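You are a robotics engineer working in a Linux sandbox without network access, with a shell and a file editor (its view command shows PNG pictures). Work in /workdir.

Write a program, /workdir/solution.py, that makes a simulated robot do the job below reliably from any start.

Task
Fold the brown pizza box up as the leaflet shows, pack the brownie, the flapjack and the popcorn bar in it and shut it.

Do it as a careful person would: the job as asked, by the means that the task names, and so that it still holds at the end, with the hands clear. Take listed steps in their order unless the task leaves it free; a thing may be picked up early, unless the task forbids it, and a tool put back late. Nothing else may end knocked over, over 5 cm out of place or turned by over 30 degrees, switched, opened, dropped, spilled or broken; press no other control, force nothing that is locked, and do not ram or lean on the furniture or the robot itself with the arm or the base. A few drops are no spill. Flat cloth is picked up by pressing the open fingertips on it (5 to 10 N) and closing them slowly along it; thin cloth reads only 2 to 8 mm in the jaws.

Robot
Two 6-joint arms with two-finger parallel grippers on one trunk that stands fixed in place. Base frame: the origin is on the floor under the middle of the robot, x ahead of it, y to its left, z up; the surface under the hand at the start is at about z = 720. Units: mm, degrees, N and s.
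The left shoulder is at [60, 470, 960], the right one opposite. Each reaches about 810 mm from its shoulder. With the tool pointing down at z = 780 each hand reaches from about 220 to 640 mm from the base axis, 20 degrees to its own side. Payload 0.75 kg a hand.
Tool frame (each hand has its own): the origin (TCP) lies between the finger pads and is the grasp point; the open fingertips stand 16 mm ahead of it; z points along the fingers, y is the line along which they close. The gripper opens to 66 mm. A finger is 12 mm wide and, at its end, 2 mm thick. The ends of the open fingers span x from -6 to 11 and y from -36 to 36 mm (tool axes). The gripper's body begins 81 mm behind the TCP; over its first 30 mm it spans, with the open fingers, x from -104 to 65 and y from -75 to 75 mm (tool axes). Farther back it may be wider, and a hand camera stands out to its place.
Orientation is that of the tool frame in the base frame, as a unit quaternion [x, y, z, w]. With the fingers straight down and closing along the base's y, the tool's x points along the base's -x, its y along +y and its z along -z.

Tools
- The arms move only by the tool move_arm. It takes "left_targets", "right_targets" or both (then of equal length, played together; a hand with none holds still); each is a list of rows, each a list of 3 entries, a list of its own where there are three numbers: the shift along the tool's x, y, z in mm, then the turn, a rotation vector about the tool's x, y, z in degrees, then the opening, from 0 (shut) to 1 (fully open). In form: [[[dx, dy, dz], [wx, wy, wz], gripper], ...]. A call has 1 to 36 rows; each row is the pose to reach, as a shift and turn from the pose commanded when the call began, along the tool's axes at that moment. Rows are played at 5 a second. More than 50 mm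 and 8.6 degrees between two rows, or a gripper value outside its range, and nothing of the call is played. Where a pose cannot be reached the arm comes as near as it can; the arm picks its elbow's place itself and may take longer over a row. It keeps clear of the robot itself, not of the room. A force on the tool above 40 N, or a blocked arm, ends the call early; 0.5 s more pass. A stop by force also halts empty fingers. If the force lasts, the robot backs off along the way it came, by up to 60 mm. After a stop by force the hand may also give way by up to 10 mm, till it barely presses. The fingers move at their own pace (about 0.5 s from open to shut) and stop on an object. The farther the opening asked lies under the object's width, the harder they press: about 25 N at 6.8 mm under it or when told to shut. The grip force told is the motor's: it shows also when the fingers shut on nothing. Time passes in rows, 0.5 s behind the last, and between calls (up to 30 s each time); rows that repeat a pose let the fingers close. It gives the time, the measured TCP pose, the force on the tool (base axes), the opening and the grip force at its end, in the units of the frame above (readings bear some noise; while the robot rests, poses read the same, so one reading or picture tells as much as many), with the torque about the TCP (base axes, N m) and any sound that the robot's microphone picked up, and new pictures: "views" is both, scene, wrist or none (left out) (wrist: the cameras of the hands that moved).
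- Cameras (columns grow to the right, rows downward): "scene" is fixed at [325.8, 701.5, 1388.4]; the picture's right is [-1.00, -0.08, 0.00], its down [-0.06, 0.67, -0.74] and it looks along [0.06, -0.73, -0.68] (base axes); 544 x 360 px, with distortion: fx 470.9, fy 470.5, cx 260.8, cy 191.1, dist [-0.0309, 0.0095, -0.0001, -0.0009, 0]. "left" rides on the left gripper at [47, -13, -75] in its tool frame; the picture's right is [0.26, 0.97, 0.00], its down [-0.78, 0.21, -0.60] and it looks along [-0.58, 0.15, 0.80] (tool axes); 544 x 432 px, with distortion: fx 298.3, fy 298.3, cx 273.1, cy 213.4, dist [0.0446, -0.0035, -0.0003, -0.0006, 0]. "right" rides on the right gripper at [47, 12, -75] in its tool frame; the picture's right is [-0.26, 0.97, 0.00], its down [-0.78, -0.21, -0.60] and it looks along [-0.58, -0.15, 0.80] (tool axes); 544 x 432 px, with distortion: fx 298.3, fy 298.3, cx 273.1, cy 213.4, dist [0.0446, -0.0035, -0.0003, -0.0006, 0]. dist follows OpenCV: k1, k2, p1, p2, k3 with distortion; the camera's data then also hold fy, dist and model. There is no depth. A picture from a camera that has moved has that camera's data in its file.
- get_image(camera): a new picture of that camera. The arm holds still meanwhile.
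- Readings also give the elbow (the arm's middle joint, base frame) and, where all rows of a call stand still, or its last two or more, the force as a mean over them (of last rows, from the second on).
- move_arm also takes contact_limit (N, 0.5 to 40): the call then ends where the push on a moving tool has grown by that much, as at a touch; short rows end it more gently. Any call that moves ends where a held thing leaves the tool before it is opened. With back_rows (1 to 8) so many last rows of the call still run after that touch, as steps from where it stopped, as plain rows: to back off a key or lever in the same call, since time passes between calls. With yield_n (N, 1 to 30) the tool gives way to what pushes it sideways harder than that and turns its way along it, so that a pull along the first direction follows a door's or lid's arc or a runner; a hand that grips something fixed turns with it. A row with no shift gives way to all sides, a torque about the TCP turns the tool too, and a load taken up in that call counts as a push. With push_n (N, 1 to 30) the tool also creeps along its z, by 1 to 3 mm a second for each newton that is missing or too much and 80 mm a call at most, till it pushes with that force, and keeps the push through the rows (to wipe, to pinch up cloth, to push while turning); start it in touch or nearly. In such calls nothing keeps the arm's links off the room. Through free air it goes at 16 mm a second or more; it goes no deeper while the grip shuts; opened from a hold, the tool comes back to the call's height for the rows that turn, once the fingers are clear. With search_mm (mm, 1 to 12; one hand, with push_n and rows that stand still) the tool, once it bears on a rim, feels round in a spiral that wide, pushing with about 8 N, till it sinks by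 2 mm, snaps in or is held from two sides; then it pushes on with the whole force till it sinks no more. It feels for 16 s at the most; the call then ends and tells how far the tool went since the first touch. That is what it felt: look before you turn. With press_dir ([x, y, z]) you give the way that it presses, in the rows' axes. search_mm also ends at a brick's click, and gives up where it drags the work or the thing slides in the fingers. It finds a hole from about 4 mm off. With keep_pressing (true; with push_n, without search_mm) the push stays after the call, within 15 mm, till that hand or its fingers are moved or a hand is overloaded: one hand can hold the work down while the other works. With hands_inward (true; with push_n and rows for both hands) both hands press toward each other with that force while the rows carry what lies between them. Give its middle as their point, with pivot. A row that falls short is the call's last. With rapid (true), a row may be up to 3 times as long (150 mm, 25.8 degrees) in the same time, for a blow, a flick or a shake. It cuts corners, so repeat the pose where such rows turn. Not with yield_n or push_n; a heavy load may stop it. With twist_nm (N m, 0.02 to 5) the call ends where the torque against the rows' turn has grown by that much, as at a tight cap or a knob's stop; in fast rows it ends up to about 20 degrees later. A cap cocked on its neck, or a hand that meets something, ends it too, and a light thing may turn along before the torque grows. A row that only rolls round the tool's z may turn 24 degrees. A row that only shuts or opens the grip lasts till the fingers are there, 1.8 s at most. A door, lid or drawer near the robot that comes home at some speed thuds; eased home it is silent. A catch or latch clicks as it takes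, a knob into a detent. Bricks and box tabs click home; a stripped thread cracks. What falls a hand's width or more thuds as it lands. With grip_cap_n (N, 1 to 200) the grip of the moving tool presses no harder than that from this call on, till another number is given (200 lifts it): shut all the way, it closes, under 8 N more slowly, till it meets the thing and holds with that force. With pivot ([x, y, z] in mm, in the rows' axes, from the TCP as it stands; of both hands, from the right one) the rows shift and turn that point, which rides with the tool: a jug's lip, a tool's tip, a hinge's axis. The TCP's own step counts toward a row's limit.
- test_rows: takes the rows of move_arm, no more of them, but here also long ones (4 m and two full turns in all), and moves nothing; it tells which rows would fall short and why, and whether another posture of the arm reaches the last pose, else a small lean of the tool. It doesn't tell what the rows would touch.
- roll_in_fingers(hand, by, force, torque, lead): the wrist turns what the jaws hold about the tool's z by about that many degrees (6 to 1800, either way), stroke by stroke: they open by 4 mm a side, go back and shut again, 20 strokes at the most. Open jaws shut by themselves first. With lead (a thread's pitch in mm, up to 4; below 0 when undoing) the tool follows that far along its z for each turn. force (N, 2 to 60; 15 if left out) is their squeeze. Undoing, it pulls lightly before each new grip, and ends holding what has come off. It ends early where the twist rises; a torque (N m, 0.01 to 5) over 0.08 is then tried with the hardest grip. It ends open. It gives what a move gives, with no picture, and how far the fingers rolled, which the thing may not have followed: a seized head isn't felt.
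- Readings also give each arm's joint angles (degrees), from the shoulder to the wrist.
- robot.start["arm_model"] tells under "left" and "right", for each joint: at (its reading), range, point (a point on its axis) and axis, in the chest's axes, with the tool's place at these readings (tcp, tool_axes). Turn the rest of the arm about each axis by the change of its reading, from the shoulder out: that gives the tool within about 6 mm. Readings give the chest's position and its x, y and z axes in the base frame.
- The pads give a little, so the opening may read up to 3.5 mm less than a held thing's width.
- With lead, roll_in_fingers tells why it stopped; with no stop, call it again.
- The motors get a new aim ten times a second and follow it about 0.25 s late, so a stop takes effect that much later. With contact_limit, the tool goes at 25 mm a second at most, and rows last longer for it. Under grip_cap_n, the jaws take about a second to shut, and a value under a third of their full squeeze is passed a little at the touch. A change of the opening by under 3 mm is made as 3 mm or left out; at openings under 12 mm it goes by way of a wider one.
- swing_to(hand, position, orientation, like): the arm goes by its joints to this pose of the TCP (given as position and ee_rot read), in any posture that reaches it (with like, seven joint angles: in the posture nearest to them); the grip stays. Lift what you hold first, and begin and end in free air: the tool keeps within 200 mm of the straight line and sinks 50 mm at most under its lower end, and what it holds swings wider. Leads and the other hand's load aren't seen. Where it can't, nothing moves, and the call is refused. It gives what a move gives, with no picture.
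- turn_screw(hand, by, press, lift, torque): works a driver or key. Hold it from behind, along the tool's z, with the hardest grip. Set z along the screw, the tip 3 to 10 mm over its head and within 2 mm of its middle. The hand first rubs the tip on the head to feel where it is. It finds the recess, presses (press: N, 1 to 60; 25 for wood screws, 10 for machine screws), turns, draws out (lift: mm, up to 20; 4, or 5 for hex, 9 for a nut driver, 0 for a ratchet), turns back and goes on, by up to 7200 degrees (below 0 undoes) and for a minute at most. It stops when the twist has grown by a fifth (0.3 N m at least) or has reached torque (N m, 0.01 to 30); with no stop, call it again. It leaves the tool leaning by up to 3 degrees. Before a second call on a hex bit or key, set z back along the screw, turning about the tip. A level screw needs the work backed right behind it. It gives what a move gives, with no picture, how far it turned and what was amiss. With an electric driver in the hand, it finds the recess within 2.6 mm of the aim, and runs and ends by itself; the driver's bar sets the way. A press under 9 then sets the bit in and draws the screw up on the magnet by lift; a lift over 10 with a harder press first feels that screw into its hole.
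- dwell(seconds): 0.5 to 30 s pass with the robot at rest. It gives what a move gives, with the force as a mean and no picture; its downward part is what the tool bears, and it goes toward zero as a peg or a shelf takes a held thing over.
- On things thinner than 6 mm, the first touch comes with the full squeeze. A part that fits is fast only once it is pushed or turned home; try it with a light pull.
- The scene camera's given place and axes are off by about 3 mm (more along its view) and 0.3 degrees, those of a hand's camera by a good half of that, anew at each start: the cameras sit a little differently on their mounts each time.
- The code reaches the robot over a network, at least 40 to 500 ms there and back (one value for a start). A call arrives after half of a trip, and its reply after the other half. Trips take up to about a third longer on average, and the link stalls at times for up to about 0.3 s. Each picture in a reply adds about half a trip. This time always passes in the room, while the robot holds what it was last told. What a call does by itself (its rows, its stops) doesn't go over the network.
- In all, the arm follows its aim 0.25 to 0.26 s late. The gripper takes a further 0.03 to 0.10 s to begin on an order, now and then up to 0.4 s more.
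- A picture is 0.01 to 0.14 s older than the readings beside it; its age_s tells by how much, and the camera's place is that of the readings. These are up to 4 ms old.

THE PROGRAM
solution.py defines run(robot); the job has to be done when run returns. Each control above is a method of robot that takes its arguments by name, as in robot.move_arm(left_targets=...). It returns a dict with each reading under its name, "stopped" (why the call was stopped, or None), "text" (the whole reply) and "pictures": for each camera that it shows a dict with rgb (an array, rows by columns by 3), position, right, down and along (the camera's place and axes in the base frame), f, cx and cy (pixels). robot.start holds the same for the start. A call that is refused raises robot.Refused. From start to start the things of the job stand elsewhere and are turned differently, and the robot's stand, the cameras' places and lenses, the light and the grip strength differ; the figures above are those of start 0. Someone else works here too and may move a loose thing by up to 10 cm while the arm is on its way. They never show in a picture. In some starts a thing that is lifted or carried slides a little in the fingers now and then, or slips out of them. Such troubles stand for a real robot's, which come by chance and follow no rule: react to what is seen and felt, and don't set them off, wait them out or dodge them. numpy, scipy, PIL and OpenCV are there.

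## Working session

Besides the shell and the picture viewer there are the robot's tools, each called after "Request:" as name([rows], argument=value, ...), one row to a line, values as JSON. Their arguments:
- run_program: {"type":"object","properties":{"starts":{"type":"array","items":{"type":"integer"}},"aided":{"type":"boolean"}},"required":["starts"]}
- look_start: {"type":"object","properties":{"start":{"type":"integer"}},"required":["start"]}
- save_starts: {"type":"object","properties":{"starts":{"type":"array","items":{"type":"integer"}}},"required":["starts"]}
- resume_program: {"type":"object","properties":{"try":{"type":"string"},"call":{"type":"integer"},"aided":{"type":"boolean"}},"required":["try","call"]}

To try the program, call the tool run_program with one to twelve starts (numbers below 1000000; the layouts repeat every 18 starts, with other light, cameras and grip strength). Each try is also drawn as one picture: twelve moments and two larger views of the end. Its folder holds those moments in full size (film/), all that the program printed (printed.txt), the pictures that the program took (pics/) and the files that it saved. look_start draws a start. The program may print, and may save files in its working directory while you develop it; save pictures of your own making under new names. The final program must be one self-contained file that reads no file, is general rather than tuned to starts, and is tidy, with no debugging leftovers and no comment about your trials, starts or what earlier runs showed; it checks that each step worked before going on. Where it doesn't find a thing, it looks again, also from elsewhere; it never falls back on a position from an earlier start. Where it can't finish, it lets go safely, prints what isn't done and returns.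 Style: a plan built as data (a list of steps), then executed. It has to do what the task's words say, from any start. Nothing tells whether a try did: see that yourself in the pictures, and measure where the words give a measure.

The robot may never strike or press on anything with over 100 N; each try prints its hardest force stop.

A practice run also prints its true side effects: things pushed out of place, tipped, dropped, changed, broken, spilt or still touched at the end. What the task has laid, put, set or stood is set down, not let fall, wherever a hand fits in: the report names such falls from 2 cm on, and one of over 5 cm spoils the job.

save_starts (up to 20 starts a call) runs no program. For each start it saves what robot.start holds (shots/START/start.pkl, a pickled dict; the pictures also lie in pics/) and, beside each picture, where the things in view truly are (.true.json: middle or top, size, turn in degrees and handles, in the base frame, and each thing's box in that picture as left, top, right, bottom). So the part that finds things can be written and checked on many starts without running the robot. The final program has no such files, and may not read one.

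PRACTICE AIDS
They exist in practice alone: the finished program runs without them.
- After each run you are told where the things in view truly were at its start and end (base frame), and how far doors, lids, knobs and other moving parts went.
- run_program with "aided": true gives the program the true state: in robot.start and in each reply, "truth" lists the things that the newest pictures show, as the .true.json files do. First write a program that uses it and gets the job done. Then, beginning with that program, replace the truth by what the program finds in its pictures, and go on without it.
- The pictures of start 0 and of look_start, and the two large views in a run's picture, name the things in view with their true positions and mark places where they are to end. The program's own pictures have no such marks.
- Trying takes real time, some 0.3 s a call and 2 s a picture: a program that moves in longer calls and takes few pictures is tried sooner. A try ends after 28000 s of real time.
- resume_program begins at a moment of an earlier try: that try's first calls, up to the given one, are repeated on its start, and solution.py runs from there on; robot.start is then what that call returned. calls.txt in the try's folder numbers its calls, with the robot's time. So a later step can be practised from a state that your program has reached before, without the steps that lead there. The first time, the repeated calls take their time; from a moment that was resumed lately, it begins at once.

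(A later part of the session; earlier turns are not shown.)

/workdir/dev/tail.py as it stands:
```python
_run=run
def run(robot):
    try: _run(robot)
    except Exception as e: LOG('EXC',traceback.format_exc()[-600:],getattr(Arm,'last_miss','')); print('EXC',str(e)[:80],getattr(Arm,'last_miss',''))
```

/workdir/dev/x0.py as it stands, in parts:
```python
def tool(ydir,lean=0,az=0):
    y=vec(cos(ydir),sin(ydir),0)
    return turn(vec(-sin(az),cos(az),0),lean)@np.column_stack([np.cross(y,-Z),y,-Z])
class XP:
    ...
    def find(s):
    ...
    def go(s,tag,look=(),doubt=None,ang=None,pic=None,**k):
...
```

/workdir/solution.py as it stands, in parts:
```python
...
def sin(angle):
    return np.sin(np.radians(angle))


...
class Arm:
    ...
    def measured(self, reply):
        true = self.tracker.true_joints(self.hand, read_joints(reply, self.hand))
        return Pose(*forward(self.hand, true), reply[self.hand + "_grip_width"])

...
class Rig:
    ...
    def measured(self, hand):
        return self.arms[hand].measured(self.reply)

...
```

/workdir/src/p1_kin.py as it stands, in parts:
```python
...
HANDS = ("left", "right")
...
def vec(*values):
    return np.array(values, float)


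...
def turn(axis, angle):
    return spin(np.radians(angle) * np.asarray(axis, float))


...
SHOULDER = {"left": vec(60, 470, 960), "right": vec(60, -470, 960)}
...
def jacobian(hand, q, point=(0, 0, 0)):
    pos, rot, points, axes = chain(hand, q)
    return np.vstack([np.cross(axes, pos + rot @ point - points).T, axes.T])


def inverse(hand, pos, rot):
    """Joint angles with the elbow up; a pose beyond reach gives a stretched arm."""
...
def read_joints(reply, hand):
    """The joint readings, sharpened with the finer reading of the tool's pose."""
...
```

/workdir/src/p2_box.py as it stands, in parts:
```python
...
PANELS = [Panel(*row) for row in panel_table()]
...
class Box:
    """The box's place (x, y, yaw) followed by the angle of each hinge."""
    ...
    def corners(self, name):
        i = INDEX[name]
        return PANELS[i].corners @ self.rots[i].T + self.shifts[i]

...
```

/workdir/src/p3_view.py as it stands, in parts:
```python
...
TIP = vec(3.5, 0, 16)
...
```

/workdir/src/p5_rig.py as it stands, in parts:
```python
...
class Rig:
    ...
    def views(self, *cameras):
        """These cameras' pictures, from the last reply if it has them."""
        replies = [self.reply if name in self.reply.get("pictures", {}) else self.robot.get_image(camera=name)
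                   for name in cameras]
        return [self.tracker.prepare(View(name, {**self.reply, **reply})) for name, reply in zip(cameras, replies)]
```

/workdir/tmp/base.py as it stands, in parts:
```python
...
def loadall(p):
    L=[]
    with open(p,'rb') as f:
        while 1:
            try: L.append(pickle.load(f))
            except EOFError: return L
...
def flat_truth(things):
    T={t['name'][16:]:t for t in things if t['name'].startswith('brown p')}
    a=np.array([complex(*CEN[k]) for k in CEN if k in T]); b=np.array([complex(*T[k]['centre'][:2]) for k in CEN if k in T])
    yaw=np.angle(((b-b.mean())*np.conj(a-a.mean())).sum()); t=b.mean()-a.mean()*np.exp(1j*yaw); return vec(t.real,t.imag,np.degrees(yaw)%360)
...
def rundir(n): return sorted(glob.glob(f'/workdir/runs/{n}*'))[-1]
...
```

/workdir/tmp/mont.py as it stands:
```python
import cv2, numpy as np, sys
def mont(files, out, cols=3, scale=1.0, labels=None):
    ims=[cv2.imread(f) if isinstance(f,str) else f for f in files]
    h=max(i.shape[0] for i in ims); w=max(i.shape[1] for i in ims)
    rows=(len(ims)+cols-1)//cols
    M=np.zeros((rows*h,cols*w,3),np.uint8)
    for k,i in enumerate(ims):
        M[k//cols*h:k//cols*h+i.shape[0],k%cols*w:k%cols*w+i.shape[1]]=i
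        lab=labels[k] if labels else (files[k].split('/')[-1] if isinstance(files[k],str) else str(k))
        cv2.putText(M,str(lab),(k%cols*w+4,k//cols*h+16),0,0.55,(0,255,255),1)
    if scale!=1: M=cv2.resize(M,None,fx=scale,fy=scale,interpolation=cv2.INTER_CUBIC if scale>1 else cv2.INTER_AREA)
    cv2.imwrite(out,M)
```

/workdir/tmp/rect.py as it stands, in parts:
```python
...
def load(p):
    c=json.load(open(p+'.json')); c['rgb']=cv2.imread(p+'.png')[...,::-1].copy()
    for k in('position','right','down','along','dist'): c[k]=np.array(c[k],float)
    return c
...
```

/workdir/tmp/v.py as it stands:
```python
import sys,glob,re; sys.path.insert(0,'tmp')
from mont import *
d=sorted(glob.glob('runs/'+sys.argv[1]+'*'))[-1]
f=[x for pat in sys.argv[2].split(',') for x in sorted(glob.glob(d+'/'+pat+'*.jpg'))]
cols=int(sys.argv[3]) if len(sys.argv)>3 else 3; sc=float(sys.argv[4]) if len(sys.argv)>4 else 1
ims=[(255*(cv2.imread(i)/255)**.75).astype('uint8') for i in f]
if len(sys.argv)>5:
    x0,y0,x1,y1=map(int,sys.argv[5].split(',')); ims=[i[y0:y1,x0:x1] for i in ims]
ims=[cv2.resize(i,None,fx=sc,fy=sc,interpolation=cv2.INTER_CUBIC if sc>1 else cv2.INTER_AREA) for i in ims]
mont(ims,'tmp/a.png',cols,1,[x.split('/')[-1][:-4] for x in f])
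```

```bash
cd /workdir
cat > tmp/lay.py <<'E'
exec(open('/workdir/tmp/base.py').read())
import json
def layout(s):
    T={}
    for c in('scene','left','right'):
        for t in json.load(open(f'/workdir/shots/{s}/pics/000_{c}.true.json'))['things']: T[t['name']]=t
    return T
if __name__=='__main__':
    ims=[]
    for s in range(18):
        T=layout(s); b=Box(np.r_[flat_truth(T.values()),np.zeros(14)]); im=np.full((260,330,3),255,'uint8')
        px=lambda p:np.int32([(520-np.asarray(p)[...,1])/4,(1000-np.asarray(p)[...,0])/4]).T
        for p in PANELS: cv2.polylines(im,[px(b.corners(p.name))],True,(0,80,160))
        for n in('leaflet','small baking tray','brownie','flapjack','popcorn bar'):
            if n in T:
                t=T[n]; c=vec(*t['centre'])+(np.array([[1,1,0],[1,-1,0],[-1,-1,0],[-1,1,0]])*t['size']/2)@turn(Z,t['yaw']).T; cv2.polylines(im,[px(c)],True,(0,0,0))
        for h in HANDS:
            for r in(595,715): cv2.circle(im,px(SHOULDER[h]).tolist(),r//4,(255,180,180))
        cv2.line(im,(0,204),(330,204),(0,0,255)); ims.append(im)
        print(s,b.state[:3].round(),[(n[:4],T[n]['centre'][:2],T[n]['yaw']) for n in T if n[:4] in('leaf','smal')],[n for n in T if n[:4] not in('leaf','smal','brow','flap','popc')])
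    mont(ims,'/workdir/tmp/a.png',5,1,list(map(str,range(18))))
E
python3 tmp/lay.py
```

```text
0 [ 369. -119.  195.] [('smal', [511.0, 232.0], -121.0)] []
1 [275. -86. 198.] [('smal', [429.0, 220.0], -7.0)] []
2 [298. -31. 176.] [('smal', [385.0, 369.0], 69.0)] []
3 [ 330. -104.  158.] [('smal', [456.0, 265.0], -157.0)] []
4 [ 357. -246.  194.] [('smal', [460.0, 180.0], 160.0)] []
5 [ 291. -183.  200.] [('leaf', [620.0, -257.0], -96.0)] []
6 [306. -83. 207.] [('smal', [325.0, 355.0], 106.0), ('leaf', [609.0, -11.0], -82.0)] []
7 [298.  31. 148.] [('smal', [300.0, 318.0], -76.0), ('leaf', [596.0, -35.0], -93.0)] []
8 [ 327. -141.  154.] [('smal', [354.0, 243.0], -132.0), ('leaf', [632.0, -166.0], -88.0)] []
9 [ 382. -154.  170.] [] []
10 [ 418. -117.  167.] [('smal', [514.0, 310.0], -123.0)] []
11 [345. -84. 170.] [('smal', [449.0, 287.0], -58.0), ('leaf', [704.0, -103.0], -92.0)] []
12 [366. -72. 198.] [('smal', [376.0, 305.0], 40.0)] []
13 [ 370. -101.  181.] [('smal', [452.0, 215.0], 2.0)] []
14 [ 326. -134.  191.] [('smal', [491.0, 195.0], -34.0)] []
15 [ 306. -102.  187.] [('smal', [436.0, 243.0], -158.0), ('leaf', [649.0, -148.0], -82.0)] []
16 [ 494. -207.  172.] [('smal', [600.0, 161.0], -120.0)] []
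17 [ 374. -255.  196.] [('smal', [451.0, 122.0], -47.0), ('leaf', [707.0, -334.0], -86.0)] []
```

View /workdir/tmp/a.png

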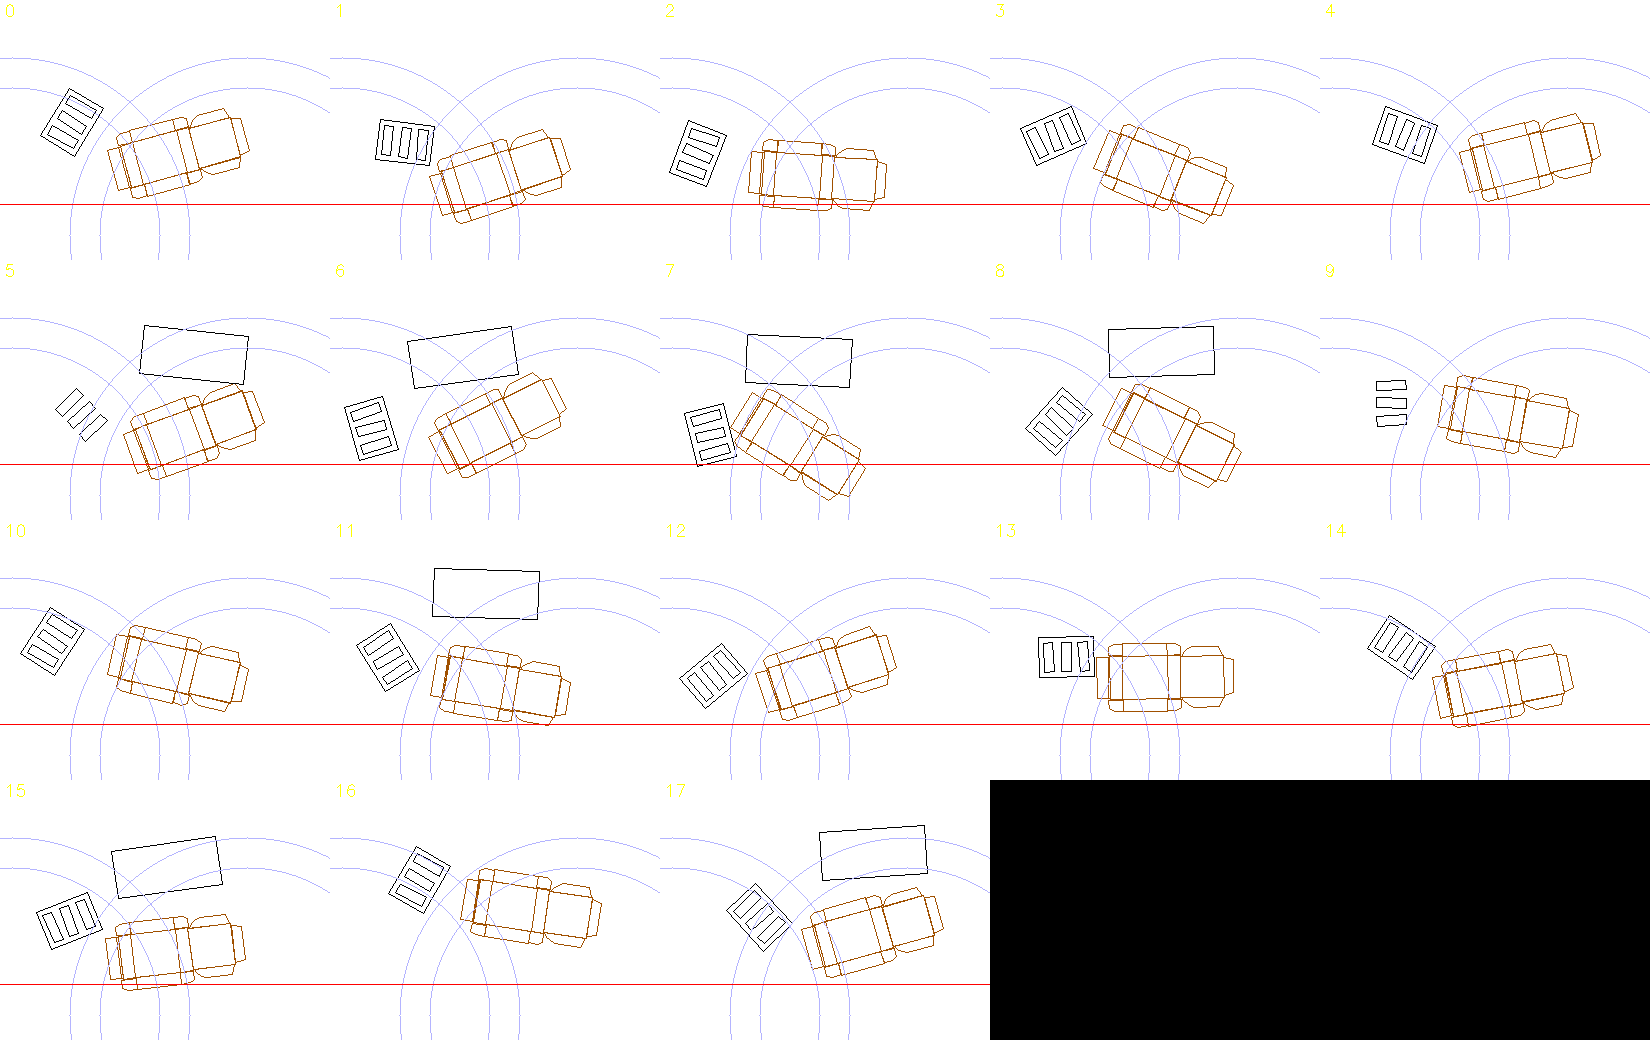

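```bash
cd /workdir && cat > dev/e8.py <<'E'
def run(robot):
    b=XP(robot); b.find(); rig=b.rig
    def OUT(*a):
        with open('out.txt','a') as f: print(*a,file=f)
    for name,hu,W,v,sg in (('far side',-86.5,49.2,30,-1),('near wing',82.5,38.5,240,1)):
        d=66-W-4
        def P(z,phi,g,gc,f): return b.P((hu-sg*d,v,z),tool(180,-sg*phi,0),g,sg,(0,0,-f),gc)
        def zs():
            m=rig.measured('right'); return vec(*[(m.pos+m.rot@vec(8,s*m.opening/2,16.9))[2]-720 for s in(sg,-sg)])
        def G(): return f"{rig.reply['right_grip_width']}/{rig.reply['right_gripper_force']:.0f}"
        b.go('above',right=[P(100,-2.6,66,66,0)],free=True,look=['right'])
        for k,(tilt,caps) in enumerate([(None,0)]+[(t,(12,)) for t in(0.8,1.4,2,2.6,3.2)]+[(t,(6,12)) for t in(0.8,1.4,2,2.6,3.2)]):
            b.go('above',right=[P(25,-2.6,66,66,0)],free=True,look=['right'],doubt=[5,5,1] if k else None)
            if tilt is None:
                b.go('down',right=[P(2,2,66,66,0),P(2,2,66,66,20)],pace=6,hold=1); OUT(name,-2,zs())
                for t in (0,2,3,5,7): b.go('V',right=[P(max(2,66*sin(t)-1),-t,66,66,20)],pace=6,hold=1); OUT(name,t,zs())
            else:
                b.go('down',right=[P(2,-tilt,66,66,0),P(2,-tilt,66,66,20)],pace=6,hold=1); o=[zs()]
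                b.go('pinch',right=[P(2,-tilt,66,0,20)],hold=3,grip_cap_n=caps[0]); o+=[G(),zs()]
                b.go('roll',right=[P(2,a,66,0,20) for a in (.7-tilt,1.4-tilt,2.1-tilt)],pace=8); o+=[G(),zs()]
                b.go('roll',right=[P(2,a,66,0,20) for a in (2.1-tilt,2,4,7,10)],pace=8,pic='wrist',grip_cap_n=caps[-1]); o+=[G(),zs()]
                OUT(tilt,caps,*o,'->',b.rec.ang.get(name))
                b.go('open',right=[P(2,10,66,66,0)],hold=2)
            b.go('up',right=[P(25,0,66,66,0)],free=True)
E
cat src/p[1-5]*.py dev/hook.py dev/x0.py dev/e8.py dev/tail.py > solution.py; python3 tmp/dry.py 0; python3 tmp/dry.py 13
```

```text
dry ok 161 calls 145.8 s
dry ok 161 calls 155.0 s
```

Request:
run_program(starts=[0,13], aided=true)

```text
start 0: the program ran to its end; ended at 212 s after 97 calls; force stops 1, the hardest at 41 N; side effects: none; picture: runs/020_start0/film.png
truly, at the start (base frame, mm): brown pizza box middle [369.0, -119.0, 721.0], turned -165.0 degrees; brownie middle [451.0, 268.0, 736.0], turned -119.0 degrees; brown pizza box inside top [370.0, -121.0, 723.0], turned -165.0 degrees; flapjack middle [511.0, 232.0, 736.0], turned -123.0 degrees; popcorn bar middle [571.0, 196.0, 736.0], turned -120.0 degrees; brown pizza box front wall middle [339.0, -7.0, 721.0], turned to -0.0 degrees (shut 90.0, open 0.0); brown pizza box wall top middle [331.0, 20.0, 721.0], turned to -0.0 degrees (shut 90.0, open 0.0); brown pizza box right side middle [262.0, -149.0, 721.0], turned to 0.0 degrees (shut 90.0, open 0.0); brown pizza box right front ear middle [231.0, -35.0, 721.0], turned to -0.0 degrees (shut 90.0, open 0.0); brown pizza box inner wall middle [324.0, 46.0, 721.0], turned to 0.0 degrees (shut 90.0, open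 0.0); brown pizza box left side middle [477.0, -90.0, 721.0], turned to 0.0 degrees (shut 90.0, open 0.0); brown pizza box left front ear middle [445.0, 23.0, 721.0], turned to -0.0 degrees (shut 90.0, open 0.0); brown pizza box back wall middle [400.0, -231.0, 721.0], turned to -0.0 degrees (shut 90.0, open 0.0); brown pizza box right back ear middle [293.0, -260.0, 721.0], turned to 0.0 degrees (shut 90.0, open 0.0); brown pizza box left back ear middle [507.0, -202.0, 721.0], turned to 0.0 degrees (shut 90.0, open 0.0); small baking tray middle [511.0, 232.0, 723.0], turned -121.0 degrees
truly, at the end (base frame, mm): brown pizza box middle [354.0, -124.0, 722.0], turned -168.0 degrees; brownie middle [451.0, 268.0, 736.0], turned -119.0 degrees; flapjack middle [511.0, 232.0, 736.0], turned -123.0 degrees; popcorn bar middle [571.0, 196.0, 736.0], turned -120.0 degrees; brown pizza box right lid wing middle [302.0, -370.0, 721.0], turned to -0.1 degrees (shut 90.0, open 0.0); brown pizza box lid middle [400.0, -347.0, 721.0], turned to 0.0 degrees (shut 90.0, open 0.0); brown pizza box lid flap middle [422.0, -451.0, 722.0], turned to 0.1 degrees (shut 90.0, open 0.0); brown pizza box right back ear middle [269.0, -260.0, 722.0], turned to 0.2 degrees (shut 90.0, open 0.0); brown pizza box left lid wing middle [500.0, -329.0, 722.0], turned to 0.1 degrees (shut 90.0, open 0.0); brown pizza box right side middle [246.0, -146.0, 722.0], turned to 0.2 degrees (shut 90.0, open 0.0); small baking tray middle [511.0, 232.0, 723.0], turned -121.0 degrees; brown pizza box inner wall middle [320.0, 44.0, 722.0], turned to -0.0 degrees (shut 90.0, open 0.0); brown pizza box wall top middle [325.0, 17.0, 722.0], turned to -0.1 degrees (shut 90.0, open 0.0); brown pizza box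 left side middle [463.0, -102.0, 722.0], turned to 0.9 degrees (shut 90.0, open 0.0); brown pizza box front wall middle [331.0, -10.0, 722.0], turned to 0.2 degrees (shut 90.0, open 0.0); brown pizza box left front ear middle [439.0, 13.0, 722.0], turned to 0.4 degrees (shut 90.0, open 0.0)
truly, parts that move: brown pizza box front wall turns from 90 (shut) to 0 (open) degrees: -0 at the start, -0 to 0.4 on the way, 0.2 at the end; brown pizza box wall top turns from 90 (shut) to 0 (open) degrees: -0 at the start, -0.1 to -0 on the way, -0.1 at the end; brown pizza box right side turns from 90 (shut) to 0 (open) degrees: 0 at the start, 0 to 0.2 on the way, 0.2 at the end; brown pizza box right front ear turns from 90 (shut) to 0 (open) degrees: -0 at the start, -0 to -0 on the way, -0 at the end; brown pizza box inner wall turns from 90 (shut) to 0 (open) degrees: 0 at the start, 0 to 0 on the way, -0 at the end; brown pizza box left side turns from 90 (shut) to 0 (open) degrees: 0 at the start, 0 to 15.3 on the way, 0.9 at the end; brown pizza box left front ear turns from 90 (shut) to 0 (open) degrees: -0 at the start, -0 to 0.4 on the way, 0.4 at the end; brown pizza box back wall turns from 90 (shut) to 0 (open) degrees: -0 at the start, -0.1 to 0.1 on the way, -0 at the end
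EXC a move was cut short (stopped in row 1 (right hand): the force on the tool passe

start 13: the program ran to its end; ended at 231 s after 96 calls; force stops 1, the hardest at 40 N; side effects: bake box right dust is still touched; picture: runs/020_start13/film.png
truly, at the start (base frame, mm): brown pizza box middle [370.0, -101.0, 721.0], turned -179.0 degrees; brownie middle [454.0, 145.0, 736.0], turned 4.0 degrees; brown pizza box inside top [370.0, -103.0, 723.0], turned -179.0 degrees; flapjack middle [452.0, 215.0, 736.0], turned 0.0 degrees; popcorn bar middle [450.0, 285.0, 736.0], turned 3.0 degrees; small baking tray middle [452.0, 215.0, 723.0], turned 2.0 degrees; brown pizza box inner wall middle [367.0, 70.0, 721.0], turned to 0.0 degrees (shut 90.0, open 0.0); brown pizza box wall top middle [368.0, 43.0, 721.0], turned to -0.0 degrees (shut 90.0, open 0.0); brown pizza box front wall middle [368.0, 15.0, 721.0], turned to -0.0 degrees (shut 90.0, open 0.0); brown pizza box right front ear middle [257.0, 15.0, 721.0], turned to -0.0 degrees (shut 90.0, open 0.0); brown pizza box right side middle [259.0, -103.0, 721.0], turned to 0.0 degrees (shut 90.0, open 0.0); brown pizza box left front ear middle [479.0, 18.0, 721.0], turned to -0.0 degrees (shut 90.0, open 0.0); brown pizza box right back ear middle [261.0, -219.0, 721.0], turned to 0.0 degrees (shut 90.0, open 0.0); brown pizza box back wall middle [371.0, -217.0, 721.0], turned to -0.0 degrees (shut 90.0, open 0.0); brown pizza box left side middle [481.0, -100.0, 721.0], turned to 0.0 degrees (shut 90.0, open 0.0); brown pizza box left back ear middle [482.0, -215.0, 721.0], turned to 0.0 degrees (shut 90.0, open 0.0)
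truly, at the end (base frame, mm): brown pizza box middle [355.0, -99.0, 722.0], turned 175.0 degrees; brownie middle [454.0, 145.0, 736.0], turned 4.0 degrees; flapjack middle [452.0, 215.0, 736.0], turned 0.0 degrees; popcorn bar middle [450.0, 285.0, 736.0], turned 3.0 degrees; brown pizza box right lid wing middle [234.0, -320.0, 721.0], turned to -0.1 degrees (shut 90.0, open 0.0); brown pizza box lid middle [335.0, -325.0, 721.0], turned to 0.0 degrees (shut 90.0, open 0.0); brown pizza box lid flap middle [326.0, -431.0, 722.0], turned to 0.1 degrees (shut 90.0, open 0.0); brown pizza box right back ear middle [234.0, -204.0, 722.0], turned to 0.1 degrees (shut 90.0, open 0.0); brown pizza box back wall middle [345.0, -215.0, 722.0], turned to -0.1 degrees (shut 90.0, open 0.0); brown pizza box left lid wing middle [436.0, -337.0, 722.0], turned to 0.1 degrees (shut 90.0, open 0.0); brown pizza box left back ear middle [455.0, -224.0, 723.0], turned to 0.2 degrees (shut 90.0, open 0.0); small baking tray middle [452.0, 215.0, 723.0], turned 2.0 degrees; brown pizza box right side middle [244.0, -89.0, 722.0], turned to 0.1 degrees (shut 90.0, open 0.0); brown pizza box inner wall middle [370.0, 72.0, 722.0], turned to -0.0 degrees (shut 90.0, open 0.0); brown pizza box wall top middle [367.0, 45.0, 722.0], turned to -0.0 degrees (shut 90.0, open 0.0); brown pizza box front wall middle [365.0, 17.0, 722.0], turned to 0.0 degrees (shut 90.0, open 0.0)
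truly, parts that move: brown pizza box inner wall turns from 90 (shut) to 0 (open) degrees: 0 at the start, 0 to 0 on the way, -0 at the end; brown pizza box wall top turns from 90 (shut) to 0 (open) degrees: -0 at the start, -0 to -0 on the way, -0 at the end; brown pizza box front wall turns from 90 (shut) to 0 (open) degrees: -0 at the start, -0 to 0.3 on the way, 0 at the end; brown pizza box right front ear turns from 90 (shut) to 0 (open) degrees: -0 at the start, -0 to -0 on the way, -0 at the end; brown pizza box right side turns from 90 (shut) to 0 (open) degrees: 0 at the start, 0 to 0.1 on the way, 0.1 at the end; brown pizza box left front ear turns from 90 (shut) to 0 (open) degrees: -0 at the start, -0 to 0.3 on the way, 0.3 at the end; brown pizza box right back ear turns from 90 (shut) to 0 (open) degrees: 0 at the start, 0 to 0.1 on the way, 0.1 at the end; brown pizza box back wall turns from 90 (shut) to 0 (open) degrees: -0 at the start, -0.1 to 0.1 on the way, -0.1 at the end
EXC a move was cut short (stopped in row 7 (right hand): the force on the tool passe
```

```bash
cd /workdir && cat runs/020_start*/out.txt
```

```text
far side -2 [2.8 5.3]
far side 0 [2.9 2.4]
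far side 2 [2.6 0. ]
far side 3 [ 3.3 -0.1]
far side 5 [5.5 0.3]
far side 7 [7.8 0. ]
0.8 (12,) [3.  2.3] 59.4/13 [2.8 1.5] 38.7/3 [3.  3.2] 2.4/1 [3.3 3.7] -> 0.1
1.4 (12,) [3.  1.3] 60.6/12 [2.9 0.8] 60.3/12 [3.1 3.2] 37.8/2 [3.4 9.1] -> 0.1
2 (12,) [3.1 1. ] 60.3/12 [2.8 0.4] 60.3/12 [3.  2.6] 59.4/10 [ 3.3 13. ] -> 14.8
2.6 (12,) [3.2 0.6] 58.8/12 [3.1 0.6] 58.5/11 [3.5 3.4] 36.9/1 [3.5 9.3] -> 0.1
3.2 (12,) [3.8 0.4] 55.8/12 [3.2 0.6] 55.8/12 [3.4 2.6] 55.2/11 [ 3.6 12.8] -> 14.3
0.8 (6, 12) [3.4 2.4] 59.4/5 [3.1 1.8] 59.4/3 [3.4 4.2] 29.7/1 [3.7 8.1] -> 0.9
1.4 (6, 12) [3.3 1.2] 61.2/7 [3.2 0.8] 61.2/7 [3.5 3.4] 60.3/11 [ 3.6 13.2] -> 15.3
2 (6, 12) [3.4 1.1] 60.6/5 [3.3 0.8] 60.3/5 [3.5 3. ] 59.4/11 [ 3.9 13.7] -> 14.9
2.6 (6, 12) [3.4 0.9] 64.8/4 [3.4 0.8] 58.2/7 [3.5 3. ] 31.5/1 [3.7 8.5] -> 1.0
3.2 (6, 12) [4.4 0.7] 54.0/6 [3.4 0.7] 54.0/4 [3.5 2.9] 27.6/0 [3.6 7.8] -> 0.9
near wing -2 [3.1 5.1]
near wing 0 [3.8 3.4]
near wing 2 [5.6 3.3]
near wing 3 [6.9 3.2]
near wing 5 [9.3 3.2]
near wing 7 [11.2  3.2]
far side -2 [3.2 6.1]
far side 0 [3.1 3.2]
far side 2 [3.  0.9]
far side 3 [3.  0.1]
far side 5 [5.1 0.2]
far side 7 [7.7 0.3]
0.8 (12,) [3.2 2.5] 60.8/9 [2.9 1.7] 48.6/3 [3.1 3.5] 25.9/1 [3.1 7.1] -> 0.1
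1.4 (12,) [3.5 1.9] 60.8/10 [3.2 1.4] 60.8/10 [3.5 3.9] 43.2/2 [ 3.6 10.4] -> 0.3
2 (12,) [3.3 0.6] 61.4/10 [3.2 0.6] 61.4/10 [3.5 2.8] 60.8/11 [ 3.6 13.5] -> 15.4
2.6 (12,) [3.6 0.7] 58.9/10 [3.5 0.9] 58.9/10 [3.6 3.4] 58.2/9 [ 3.7 13.9] -> 15.7
3.2 (12,) [3.8 0.6] 57.0/10 [3.4 0.7] 56.6/10 [3.7 2.9] 55.7/10 [ 3.6 12.9] -> 14.9
0.8 (6, 12) [3.4 2.5] 60.2/7 [3.4 2.2] 60.2/7 [3.8 4.7] 59.2/10 [ 3.5 13.3] -> 14.3
1.4 (6, 12) [3.6 2.1] 61.4/4 [3.4 1.6] 61.4/4 [3.6 4.4] 60.5/10 [ 3.9 14.2] -> 15.9
2 (6, 12) [3.6 1.1] 62.4/7 [3.5 1. ] 62.4/7 [3.6 3.3] 61.4/10 [ 3.8 14. ] -> 17.2
2.6 (6, 12) [3.6 0.8] 59.5/7 [3.9 1.4] 59.2/6 [3.6 3.2] 46.4/7 [ 4.2 12.2] -> 11.1
3.2 (6, 12) [4.6 0.9] 54.1/4 [3.7 1. ] 40.0/6 [3.7 2.7] 39.4/10 [ 5.2 11.6] -> 9.5
near wing -2 [3.1 5.1]
near wing 0 [3.4 3.3]
near wing 2 [5.7 3. ]
near wing 3 [6.5 3. ]
near wing 5 [9.1 2.9]
near wing 7 [11.1  2.9]
```

```bash
cd /workdir && tail -n 21 runs/020_start13/log.txt | head -14| cut -c1-180; python3 tmp/v.py 020_start13 'right_08[4-7],right_09' 3
```

```text
      EST [ 373.7 -104.   176.2] FS=5 sup 0.21
88 t220 down mov z[5.1 3.1] r9: e[-1.6 -1.8  1.8] F[ 8.  6. 32.] T-1.04 g65.0/0.0   
89 t221 V mov z[3.3 3.4] r2: e[-1.4 -1.9  2.2] F[-3.  1. 17.] T-0.02 g65.6/0.0   
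90 t222 V mov z[3.  5.7] r2: e[-1.4 -1.5  4.4] F[-2.  1. 27.] T1.18 g65.9/0.0   
91 t223 V mov z[3.  6.5] r2: e[-1.5 -1.5  4.9] F[-1.  2. 33.] T1.38 g65.9/0.0   
92 t224 V mov r2: e[-0.8 -1.4  5. ] F[-1.  0. 32.] T1.39 g65.9/0.0   
93 t226 V mov r2: e[-0.8 -1.6  4.8] F[ 3. -0. 33.] T1.47 g65.9/0.0   
94 t227 up mov r4: e[-1.9 -2.5  0.6] F[ 2. -1. -5.] T-0.08 g65.9/0.0   
95 t228 above mov r2: e[-0.   0.3 -0.3] F[-5. -3. -5.] T0.08 g65.9/0.1  TRUE [355.0, -99.0, 722.0] 175.0 t0  
      EST [ 369.5 -105.7  175.6] FS=9 sup 0.25
96 t231 down mov z[3.1 3.4] r10: e[2.1 2.8 2.6] F[ 1. -0.  7.] T0.35 g65.9/0.3   !! ['stops so far: 1, the hardest at 40 N', 'stopped in row 7 (right hand): the force on the tool p
EXC solution.py", line 798, in run
    b.go('down',right=[P(2,-tilt,66,66,0),P(2,-tilt,66,66,20)],pace=6,hold=1); o=[zs()]
    ~~~~^^^^^^^^^^^^^^^^^^^^^^^^^^^^^^^^^^^^^^^^^^^^^^^^^^^^^^^^^^^^^^^^^^^^^
```

View /workdir/tmp/a.png

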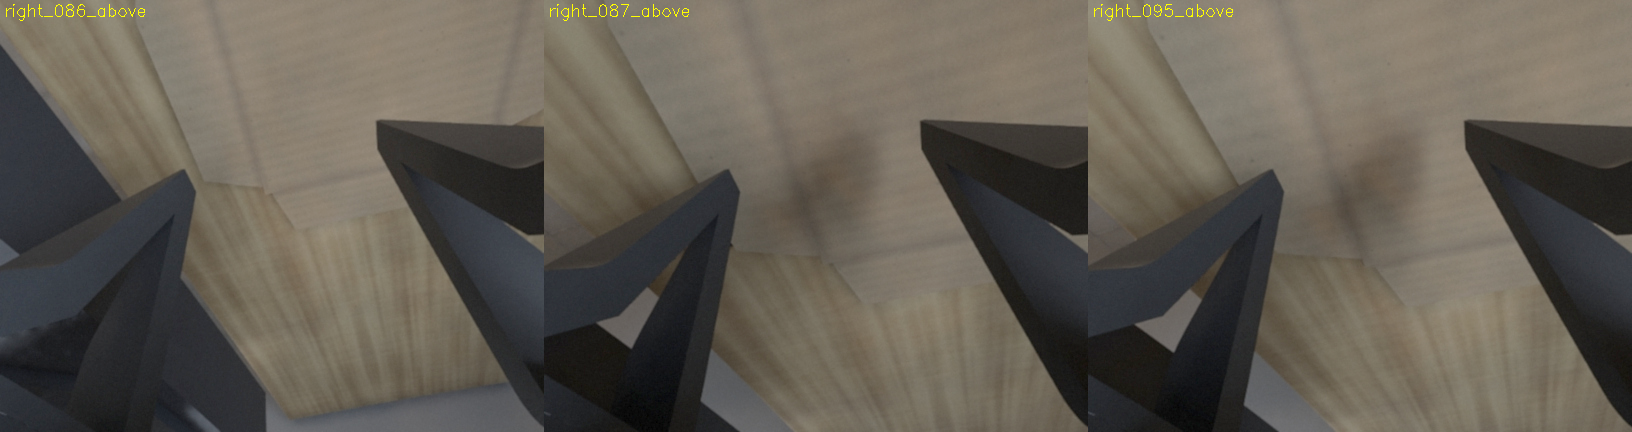

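```bash
cd /workdir
for s in 0 13; do grep -B1 EST runs/020_start$s/log.txt | grep -o 'TRUE \[[^t]*\|EST.*' | paste - - | awk 'NR%1==0' | cut -c1-110; done
```

```text
TRUE [369.0, -119.0, 721.0] 195.0 	EST [ 369.  -116.   197.6] 
TRUE [369.0, -119.0, 721.0] 195.0 	EST [ 369.8 -120.1  194.2]  sup 0.88
TRUE [369.0, -119.0, 721.0] 195.0 	EST [ 369.8 -119.9  194.1]  sup 0.95
TRUE [369.0, -119.0, 721.0] 195.0 	EST [ 368.6 -120.3  194.7]  sup 0.87
TRUE [369.0, -119.0, 721.0] 195.0 	EST [ 367.7 -120.8  195.2]  sup 0.89
TRUE [369.0, -119.0, 721.0] 195.0 	EST [ 367.5 -121.1  195.1]  sup 0.88
TRUE [370.0, -119.0, 721.0] 195.0 	EST [ 368.  -121.9  195. ]  sup 0.89
TRUE [369.0, -116.0, 721.0] 193.0 	EST [ 367.2 -119.5  193.4]  sup 0.88
TRUE [369.0, -118.0, 721.0] 193.0 	EST [ 366.6 -120.9  193. ]  sup 0.87
TRUE [369.0, -117.0, 722.0] 193.0 	EST [ 366.4 -120.1  193. ]  sup 0.86
TRUE [366.0, -119.0, 721.0] 193.0 	EST [ 363.6 -122.7  192.7]  sup 0.89
TRUE [364.0, -120.0, 721.0] 192.0 	EST [ 361.1 -123.7  192. ]  sup 0.91
TRUE [364.0, -120.0, 721.0] 192.0 	EST [ 362.  -123.8  191.7] FS=1 sup 0.90
TRUE [365.0, -119.0, 721.0] 192.0 	EST [ 362.4 -123.1  191.8]  sup 0.89
TRUE [364.0, -120.0, 721.0] 192.0 	EST [ 361.4 -123.5  191.9]  sup 0.90
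TRUE [364.0, -120.0, 721.0] 192.0 	EST [ 361.3 -124.   192. ] FS=1 sup 0.89
TRUE [355.0, -124.0, 721.0] 192.0 	EST [ 361.3 -124.3  192.1] FS=1 sup 0.26
TRUE [355.0, -124.0, 721.0] 192.0 	EST [ 361.3 -124.1  191.9] FS=1 sup 0.22
TRUE [355.0, -124.0, 722.0] 192.0 	EST [ 359.9 -125.5  191.8] FS=1 sup 0.25
TRUE [370.0, -101.0, 721.0] 181.0 	EST [ 367.1 -100.1  182.5] 
TRUE [370.0, -101.0, 721.0] 181.0 	EST [ 370.5 -102.4  179.9]  sup 0.94
TRUE [370.0, -101.0, 721.0] 181.0 	EST [ 369.9 -103.3  180. ]  sup 0.97
TRUE [370.0, -101.0, 721.0] 181.0 	EST [ 369.8 -103.4  180.1]  sup 0.95
TRUE [370.0, -101.0, 721.0] 181.0 	EST [ 369.1 -103.5  180.5]  sup 0.95
TRUE [370.0, -101.0, 721.0] 181.0 	EST [ 369.5 -103.5  180.5]  sup 0.91
TRUE [370.0, -101.0, 721.0] 181.0 	EST [ 370.3 -103.5  180.4]  sup 0.92
TRUE [372.0, -100.0, 721.0] 179.0 	EST [ 371.3 -103.6  178.9]  sup 0.84
TRUE [372.0, -99.0, 721.0] 179.0 	EST [ 372.4 -102.4  178.2]  sup 0.91
TRUE [373.0, -99.0, 721.0] 179.0 	EST [ 373.1 -101.8  178.1]  sup 0.92
TRUE [372.0, -99.0, 721.0] 178.0 	EST [ 372.  -101.7  177.5] FS=1 sup 0.88
TRUE [370.0, -101.0, 721.0] 177.0 	EST [ 369.8 -103.6  176.6] FS=2 sup 0.89
TRUE [369.0, -100.0, 722.0] 177.0 	EST [ 369.4 -102.7  176.7] FS=1 sup 0.90
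TRUE [369.0, -99.0, 721.0] 177.0 	EST [ 369.2 -102.2  176.7] FS=2 sup 0.91
TRUE [370.0, -99.0, 721.0] 177.0 	EST [ 369.4 -101.8  176.9] FS=3 sup 0.93
TRUE [357.0, -99.0, 722.0] 176.0 	EST [ 373.6 -104.6  176.4] FS=5 sup 0.38
TRUE [355.0, -99.0, 721.0] 175.0 	EST [ 373.7 -104.   176.2] FS=5 sup 0.27
TRUE [355.0, -99.0, 721.0] 175.0 	EST [ 373.7 -104.   176.2] FS=5 sup 0.21
TRUE [355.0, -99.0, 722.0] 175.0 	EST [ 369.5 -105.7  175.6] FS=9 sup 0.25
```

```bash
cd /workdir
cat > tmp/fr.py <<'E'
exec(open('/workdir/tmp/base.py').read())
for n in ('019_start0','020_start0','020_start13'):
  L=loadall(rundir(n)+'/log.pkl')
  for h in HANDS:
    A=[]
    for r in L:
        if h in r['want'] and not r['stopped']:
            cmd,j,sense,droop,push=r['want'][h]; q=read_joints(r,h); J=jacobian(h,q)
            tau=-J.T@np.r_[r[h+'_wrist_force'],1000*vec(*r[h+'_torque'])]/1000
            A.append((tau,np.degrees(inverse(h,*cmd)-q),sense,jacobian(h,q,TIP)[:3].T@push/1000,np.degrees(j-q)))
    if len(A)<10: continue
    tau,d,s,p,e=map(np.array,zip(*A)); print(n,h,len(A))
    for k in range(6):
        c,*_=np.linalg.lstsq(np.c_[np.radians(d[:,k]),np.ones(len(d))],tau[:,k],rcond=None); M=np.c_[s[:,k],p[:,k],np.ones(len(d))]; c2,*_=np.linalg.lstsq(M,tau[:,k],rcond=None)
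        free=~p.any(1); c3=np.polyfit(s[free,k],e[free,k],1)
        print(' ',k,'K,off',c,'res %.2f'%np.std(tau[:,k]-c[0]*np.radians(d[:,k])),'| fric,gain,off',c2,'res %.2f'%np.std(tau[:,k]-M@c2),'| lag',c3,'sd %.2f'%np.std(e[free,k]))
E
python3 tmp/fr.py
```

```text
019_start0 right 39
  0 K,off [94.19 -0.18] res 0.47 | fric,gain,off [0.85 0.75 0.21] res 0.60 | lag [ 0.   -0.01] sd 0.09
  1 K,off [161.13   3.65] res 2.68 | fric,gain,off [ 1.63  1.33 -1.3 ] res 1.89 | lag [ 0.21 -0.21] sd 0.27
  2 K,off [247.87   1.92] res 1.27 | fric,gain,off [ 2.48  1.03 -0.82] res 1.19 | lag [0.21 0.12] sd 0.53
  3 K,off [49.06 -0.09] res 0.17 | fric,gain,off [0.01 0.8  0.05] res 0.18 | lag [-0.11  0.03] sd 0.16
  4 K,off [150.29  -0.57] res 2.04 | fric,gain,off [-0.92  2.4  -0.9 ] res 1.21 | lag [ 0.15 -0.03] sd 0.26
  5 K,off [12.87  0.  ] res 0.06 | fric,gain,off [0.05 1.97 0.03] res 0.08 | lag [ 0.03 -0.06] sd 0.24
020_start0 right 93
  0 K,off [60.34 -0.  ] res 0.33 | fric,gain,off [ 0.15  0.   -0.05] res 0.37 | lag [0.03 0.02] sd 0.13
  1 K,off [243.43   3.91] res 2.49 | fric,gain,off [ 0.52  0.86 -0.59] res 1.29 | lag [-0.17  0.17] sd 0.32
  2 K,off [221.69   1.87] res 1.30 | fric,gain,off [ 1.77  0.87 -1.19] res 1.19 | lag [-0.06 -0.08] sd 0.29
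  3 K,off [18.9  -0.04] res 0.16 | fric,gain,off [ 0.03  0.76 -0.05] res 0.16 | lag [-0.04  0.03] sd 0.16
  4 K,off [-53.08  -0.69] res 1.49 | fric,gain,off [-1.17  1.21 -1.09] res 0.95 | lag [-0.    0.02] sd 0.25
  5 K,off [6.98 0.01] res 0.08 | fric,gain,off [0.07 1.12 0.01] res 0.06 | lag [-0.15 -0.12] sd 0.28
020_start13 right 92
  0 K,off [51.33 -0.03] res 0.29 | fric,gain,off [ 0.17  0.   -0.01] res 0.34 | lag [0.03 0.04] sd 0.16
  1 K,off [243.53   3.66] res 2.39 | fric,gain,off [ 0.45  0.88 -0.43] res 1.42 | lag [-0.12  0.16] sd 0.28
  2 K,off [256.15   2.69] res 1.35 | fric,gain,off [ 1.48  1.03 -1.41] res 1.10 | lag [-0.01 -0.07] sd 0.36
  3 K,off [11.79 -0.06] res 0.21 | fric,gain,off [ 0.08  0.69 -0.06] res 0.19 | lag [-0.04  0.02] sd 0.21
  4 K,off [-54.78  -0.54] res 1.35 | fric,gain,off [-1.03  1.93 -1.  ] res 0.86 | lag [ 0.08 -0.05] sd 0.31
  5 K,off [4.26 0.01] res 0.09 | fric,gain,off [0.07 3.48 0.02] res 0.08 | lag [-0.2  -0.13] sd 0.33
```

```bash
cd /workdir && cat > tmp/fr.py <<'E'
exec(open('/workdir/tmp/base.py').read())
for n in ('017_start0','019_start0','020_start0','020_start13'):
  L=loadall(rundir(n)+'/log.pkl'); h='right'; M=[];Y_=[];M2=[]
  for r in L:
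        if h in r['want'] and not r['stopped']:
            cmd,j,sense,droop,push=r['want'][h]; q=read_joints(r,h); J=jacobian(h,q)[:3]/1000; P=np.linalg.pinv(J.T); d=inverse(h,*cmd)-q
            M.append(np.c_[(P*sense)[:,:3],push,Z]); Y_.append(-vec(*r[h+'_wrist_force'])); M2.append(np.c_[(P*d)[:,:3],P[:,1:3],Z])
  y=np.concatenate(Y_)
  for m in(M,M2):
    m=np.vstack(m); c=np.linalg.lstsq(m,y,rcond=None)[0]; print(n,c,'res',(y-m@c).reshape(-1,3).std(0),abs(y-m@c).max())
E
python3 tmp/fr.py
```

```text
017_start0 [ 0.51  1.    3.38  0.88 -0.1 ] res [3.97 3.78 4.67] 13.591498306186141
017_start0 [ 89.06 180.98 277.09  -3.29  -2.55 -18.12] res [1.46 1.93 3.13] 9.105589483422998
019_start0 [0.67 2.71 2.75 1.12 1.86] res [2.72 1.65 3.11] 8.217702743730317
019_start0 [ 86.84 204.58 289.81   6.63   3.27   5.57] res [4.02 2.81 3.41] 12.207836213219451
020_start0 [ 0.24  1.11  2.43  0.89 -0.35] res [3.48 2.63 3.64] 15.687507871743344
020_start0 [ 79.84 257.68 227.83   1.81   0.43  -4.87] res [3.33 2.67 3.85] 9.350885994460437
020_start13 [ 0.13  0.64  2.18  0.9  -0.86] res [3.62 2.71 5.02] 21.55289593100901
020_start13 [ 46.83 223.47 258.6    1.71   1.31  -4.75] res [3.1  2.41 4.05] 14.936594155237449
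```

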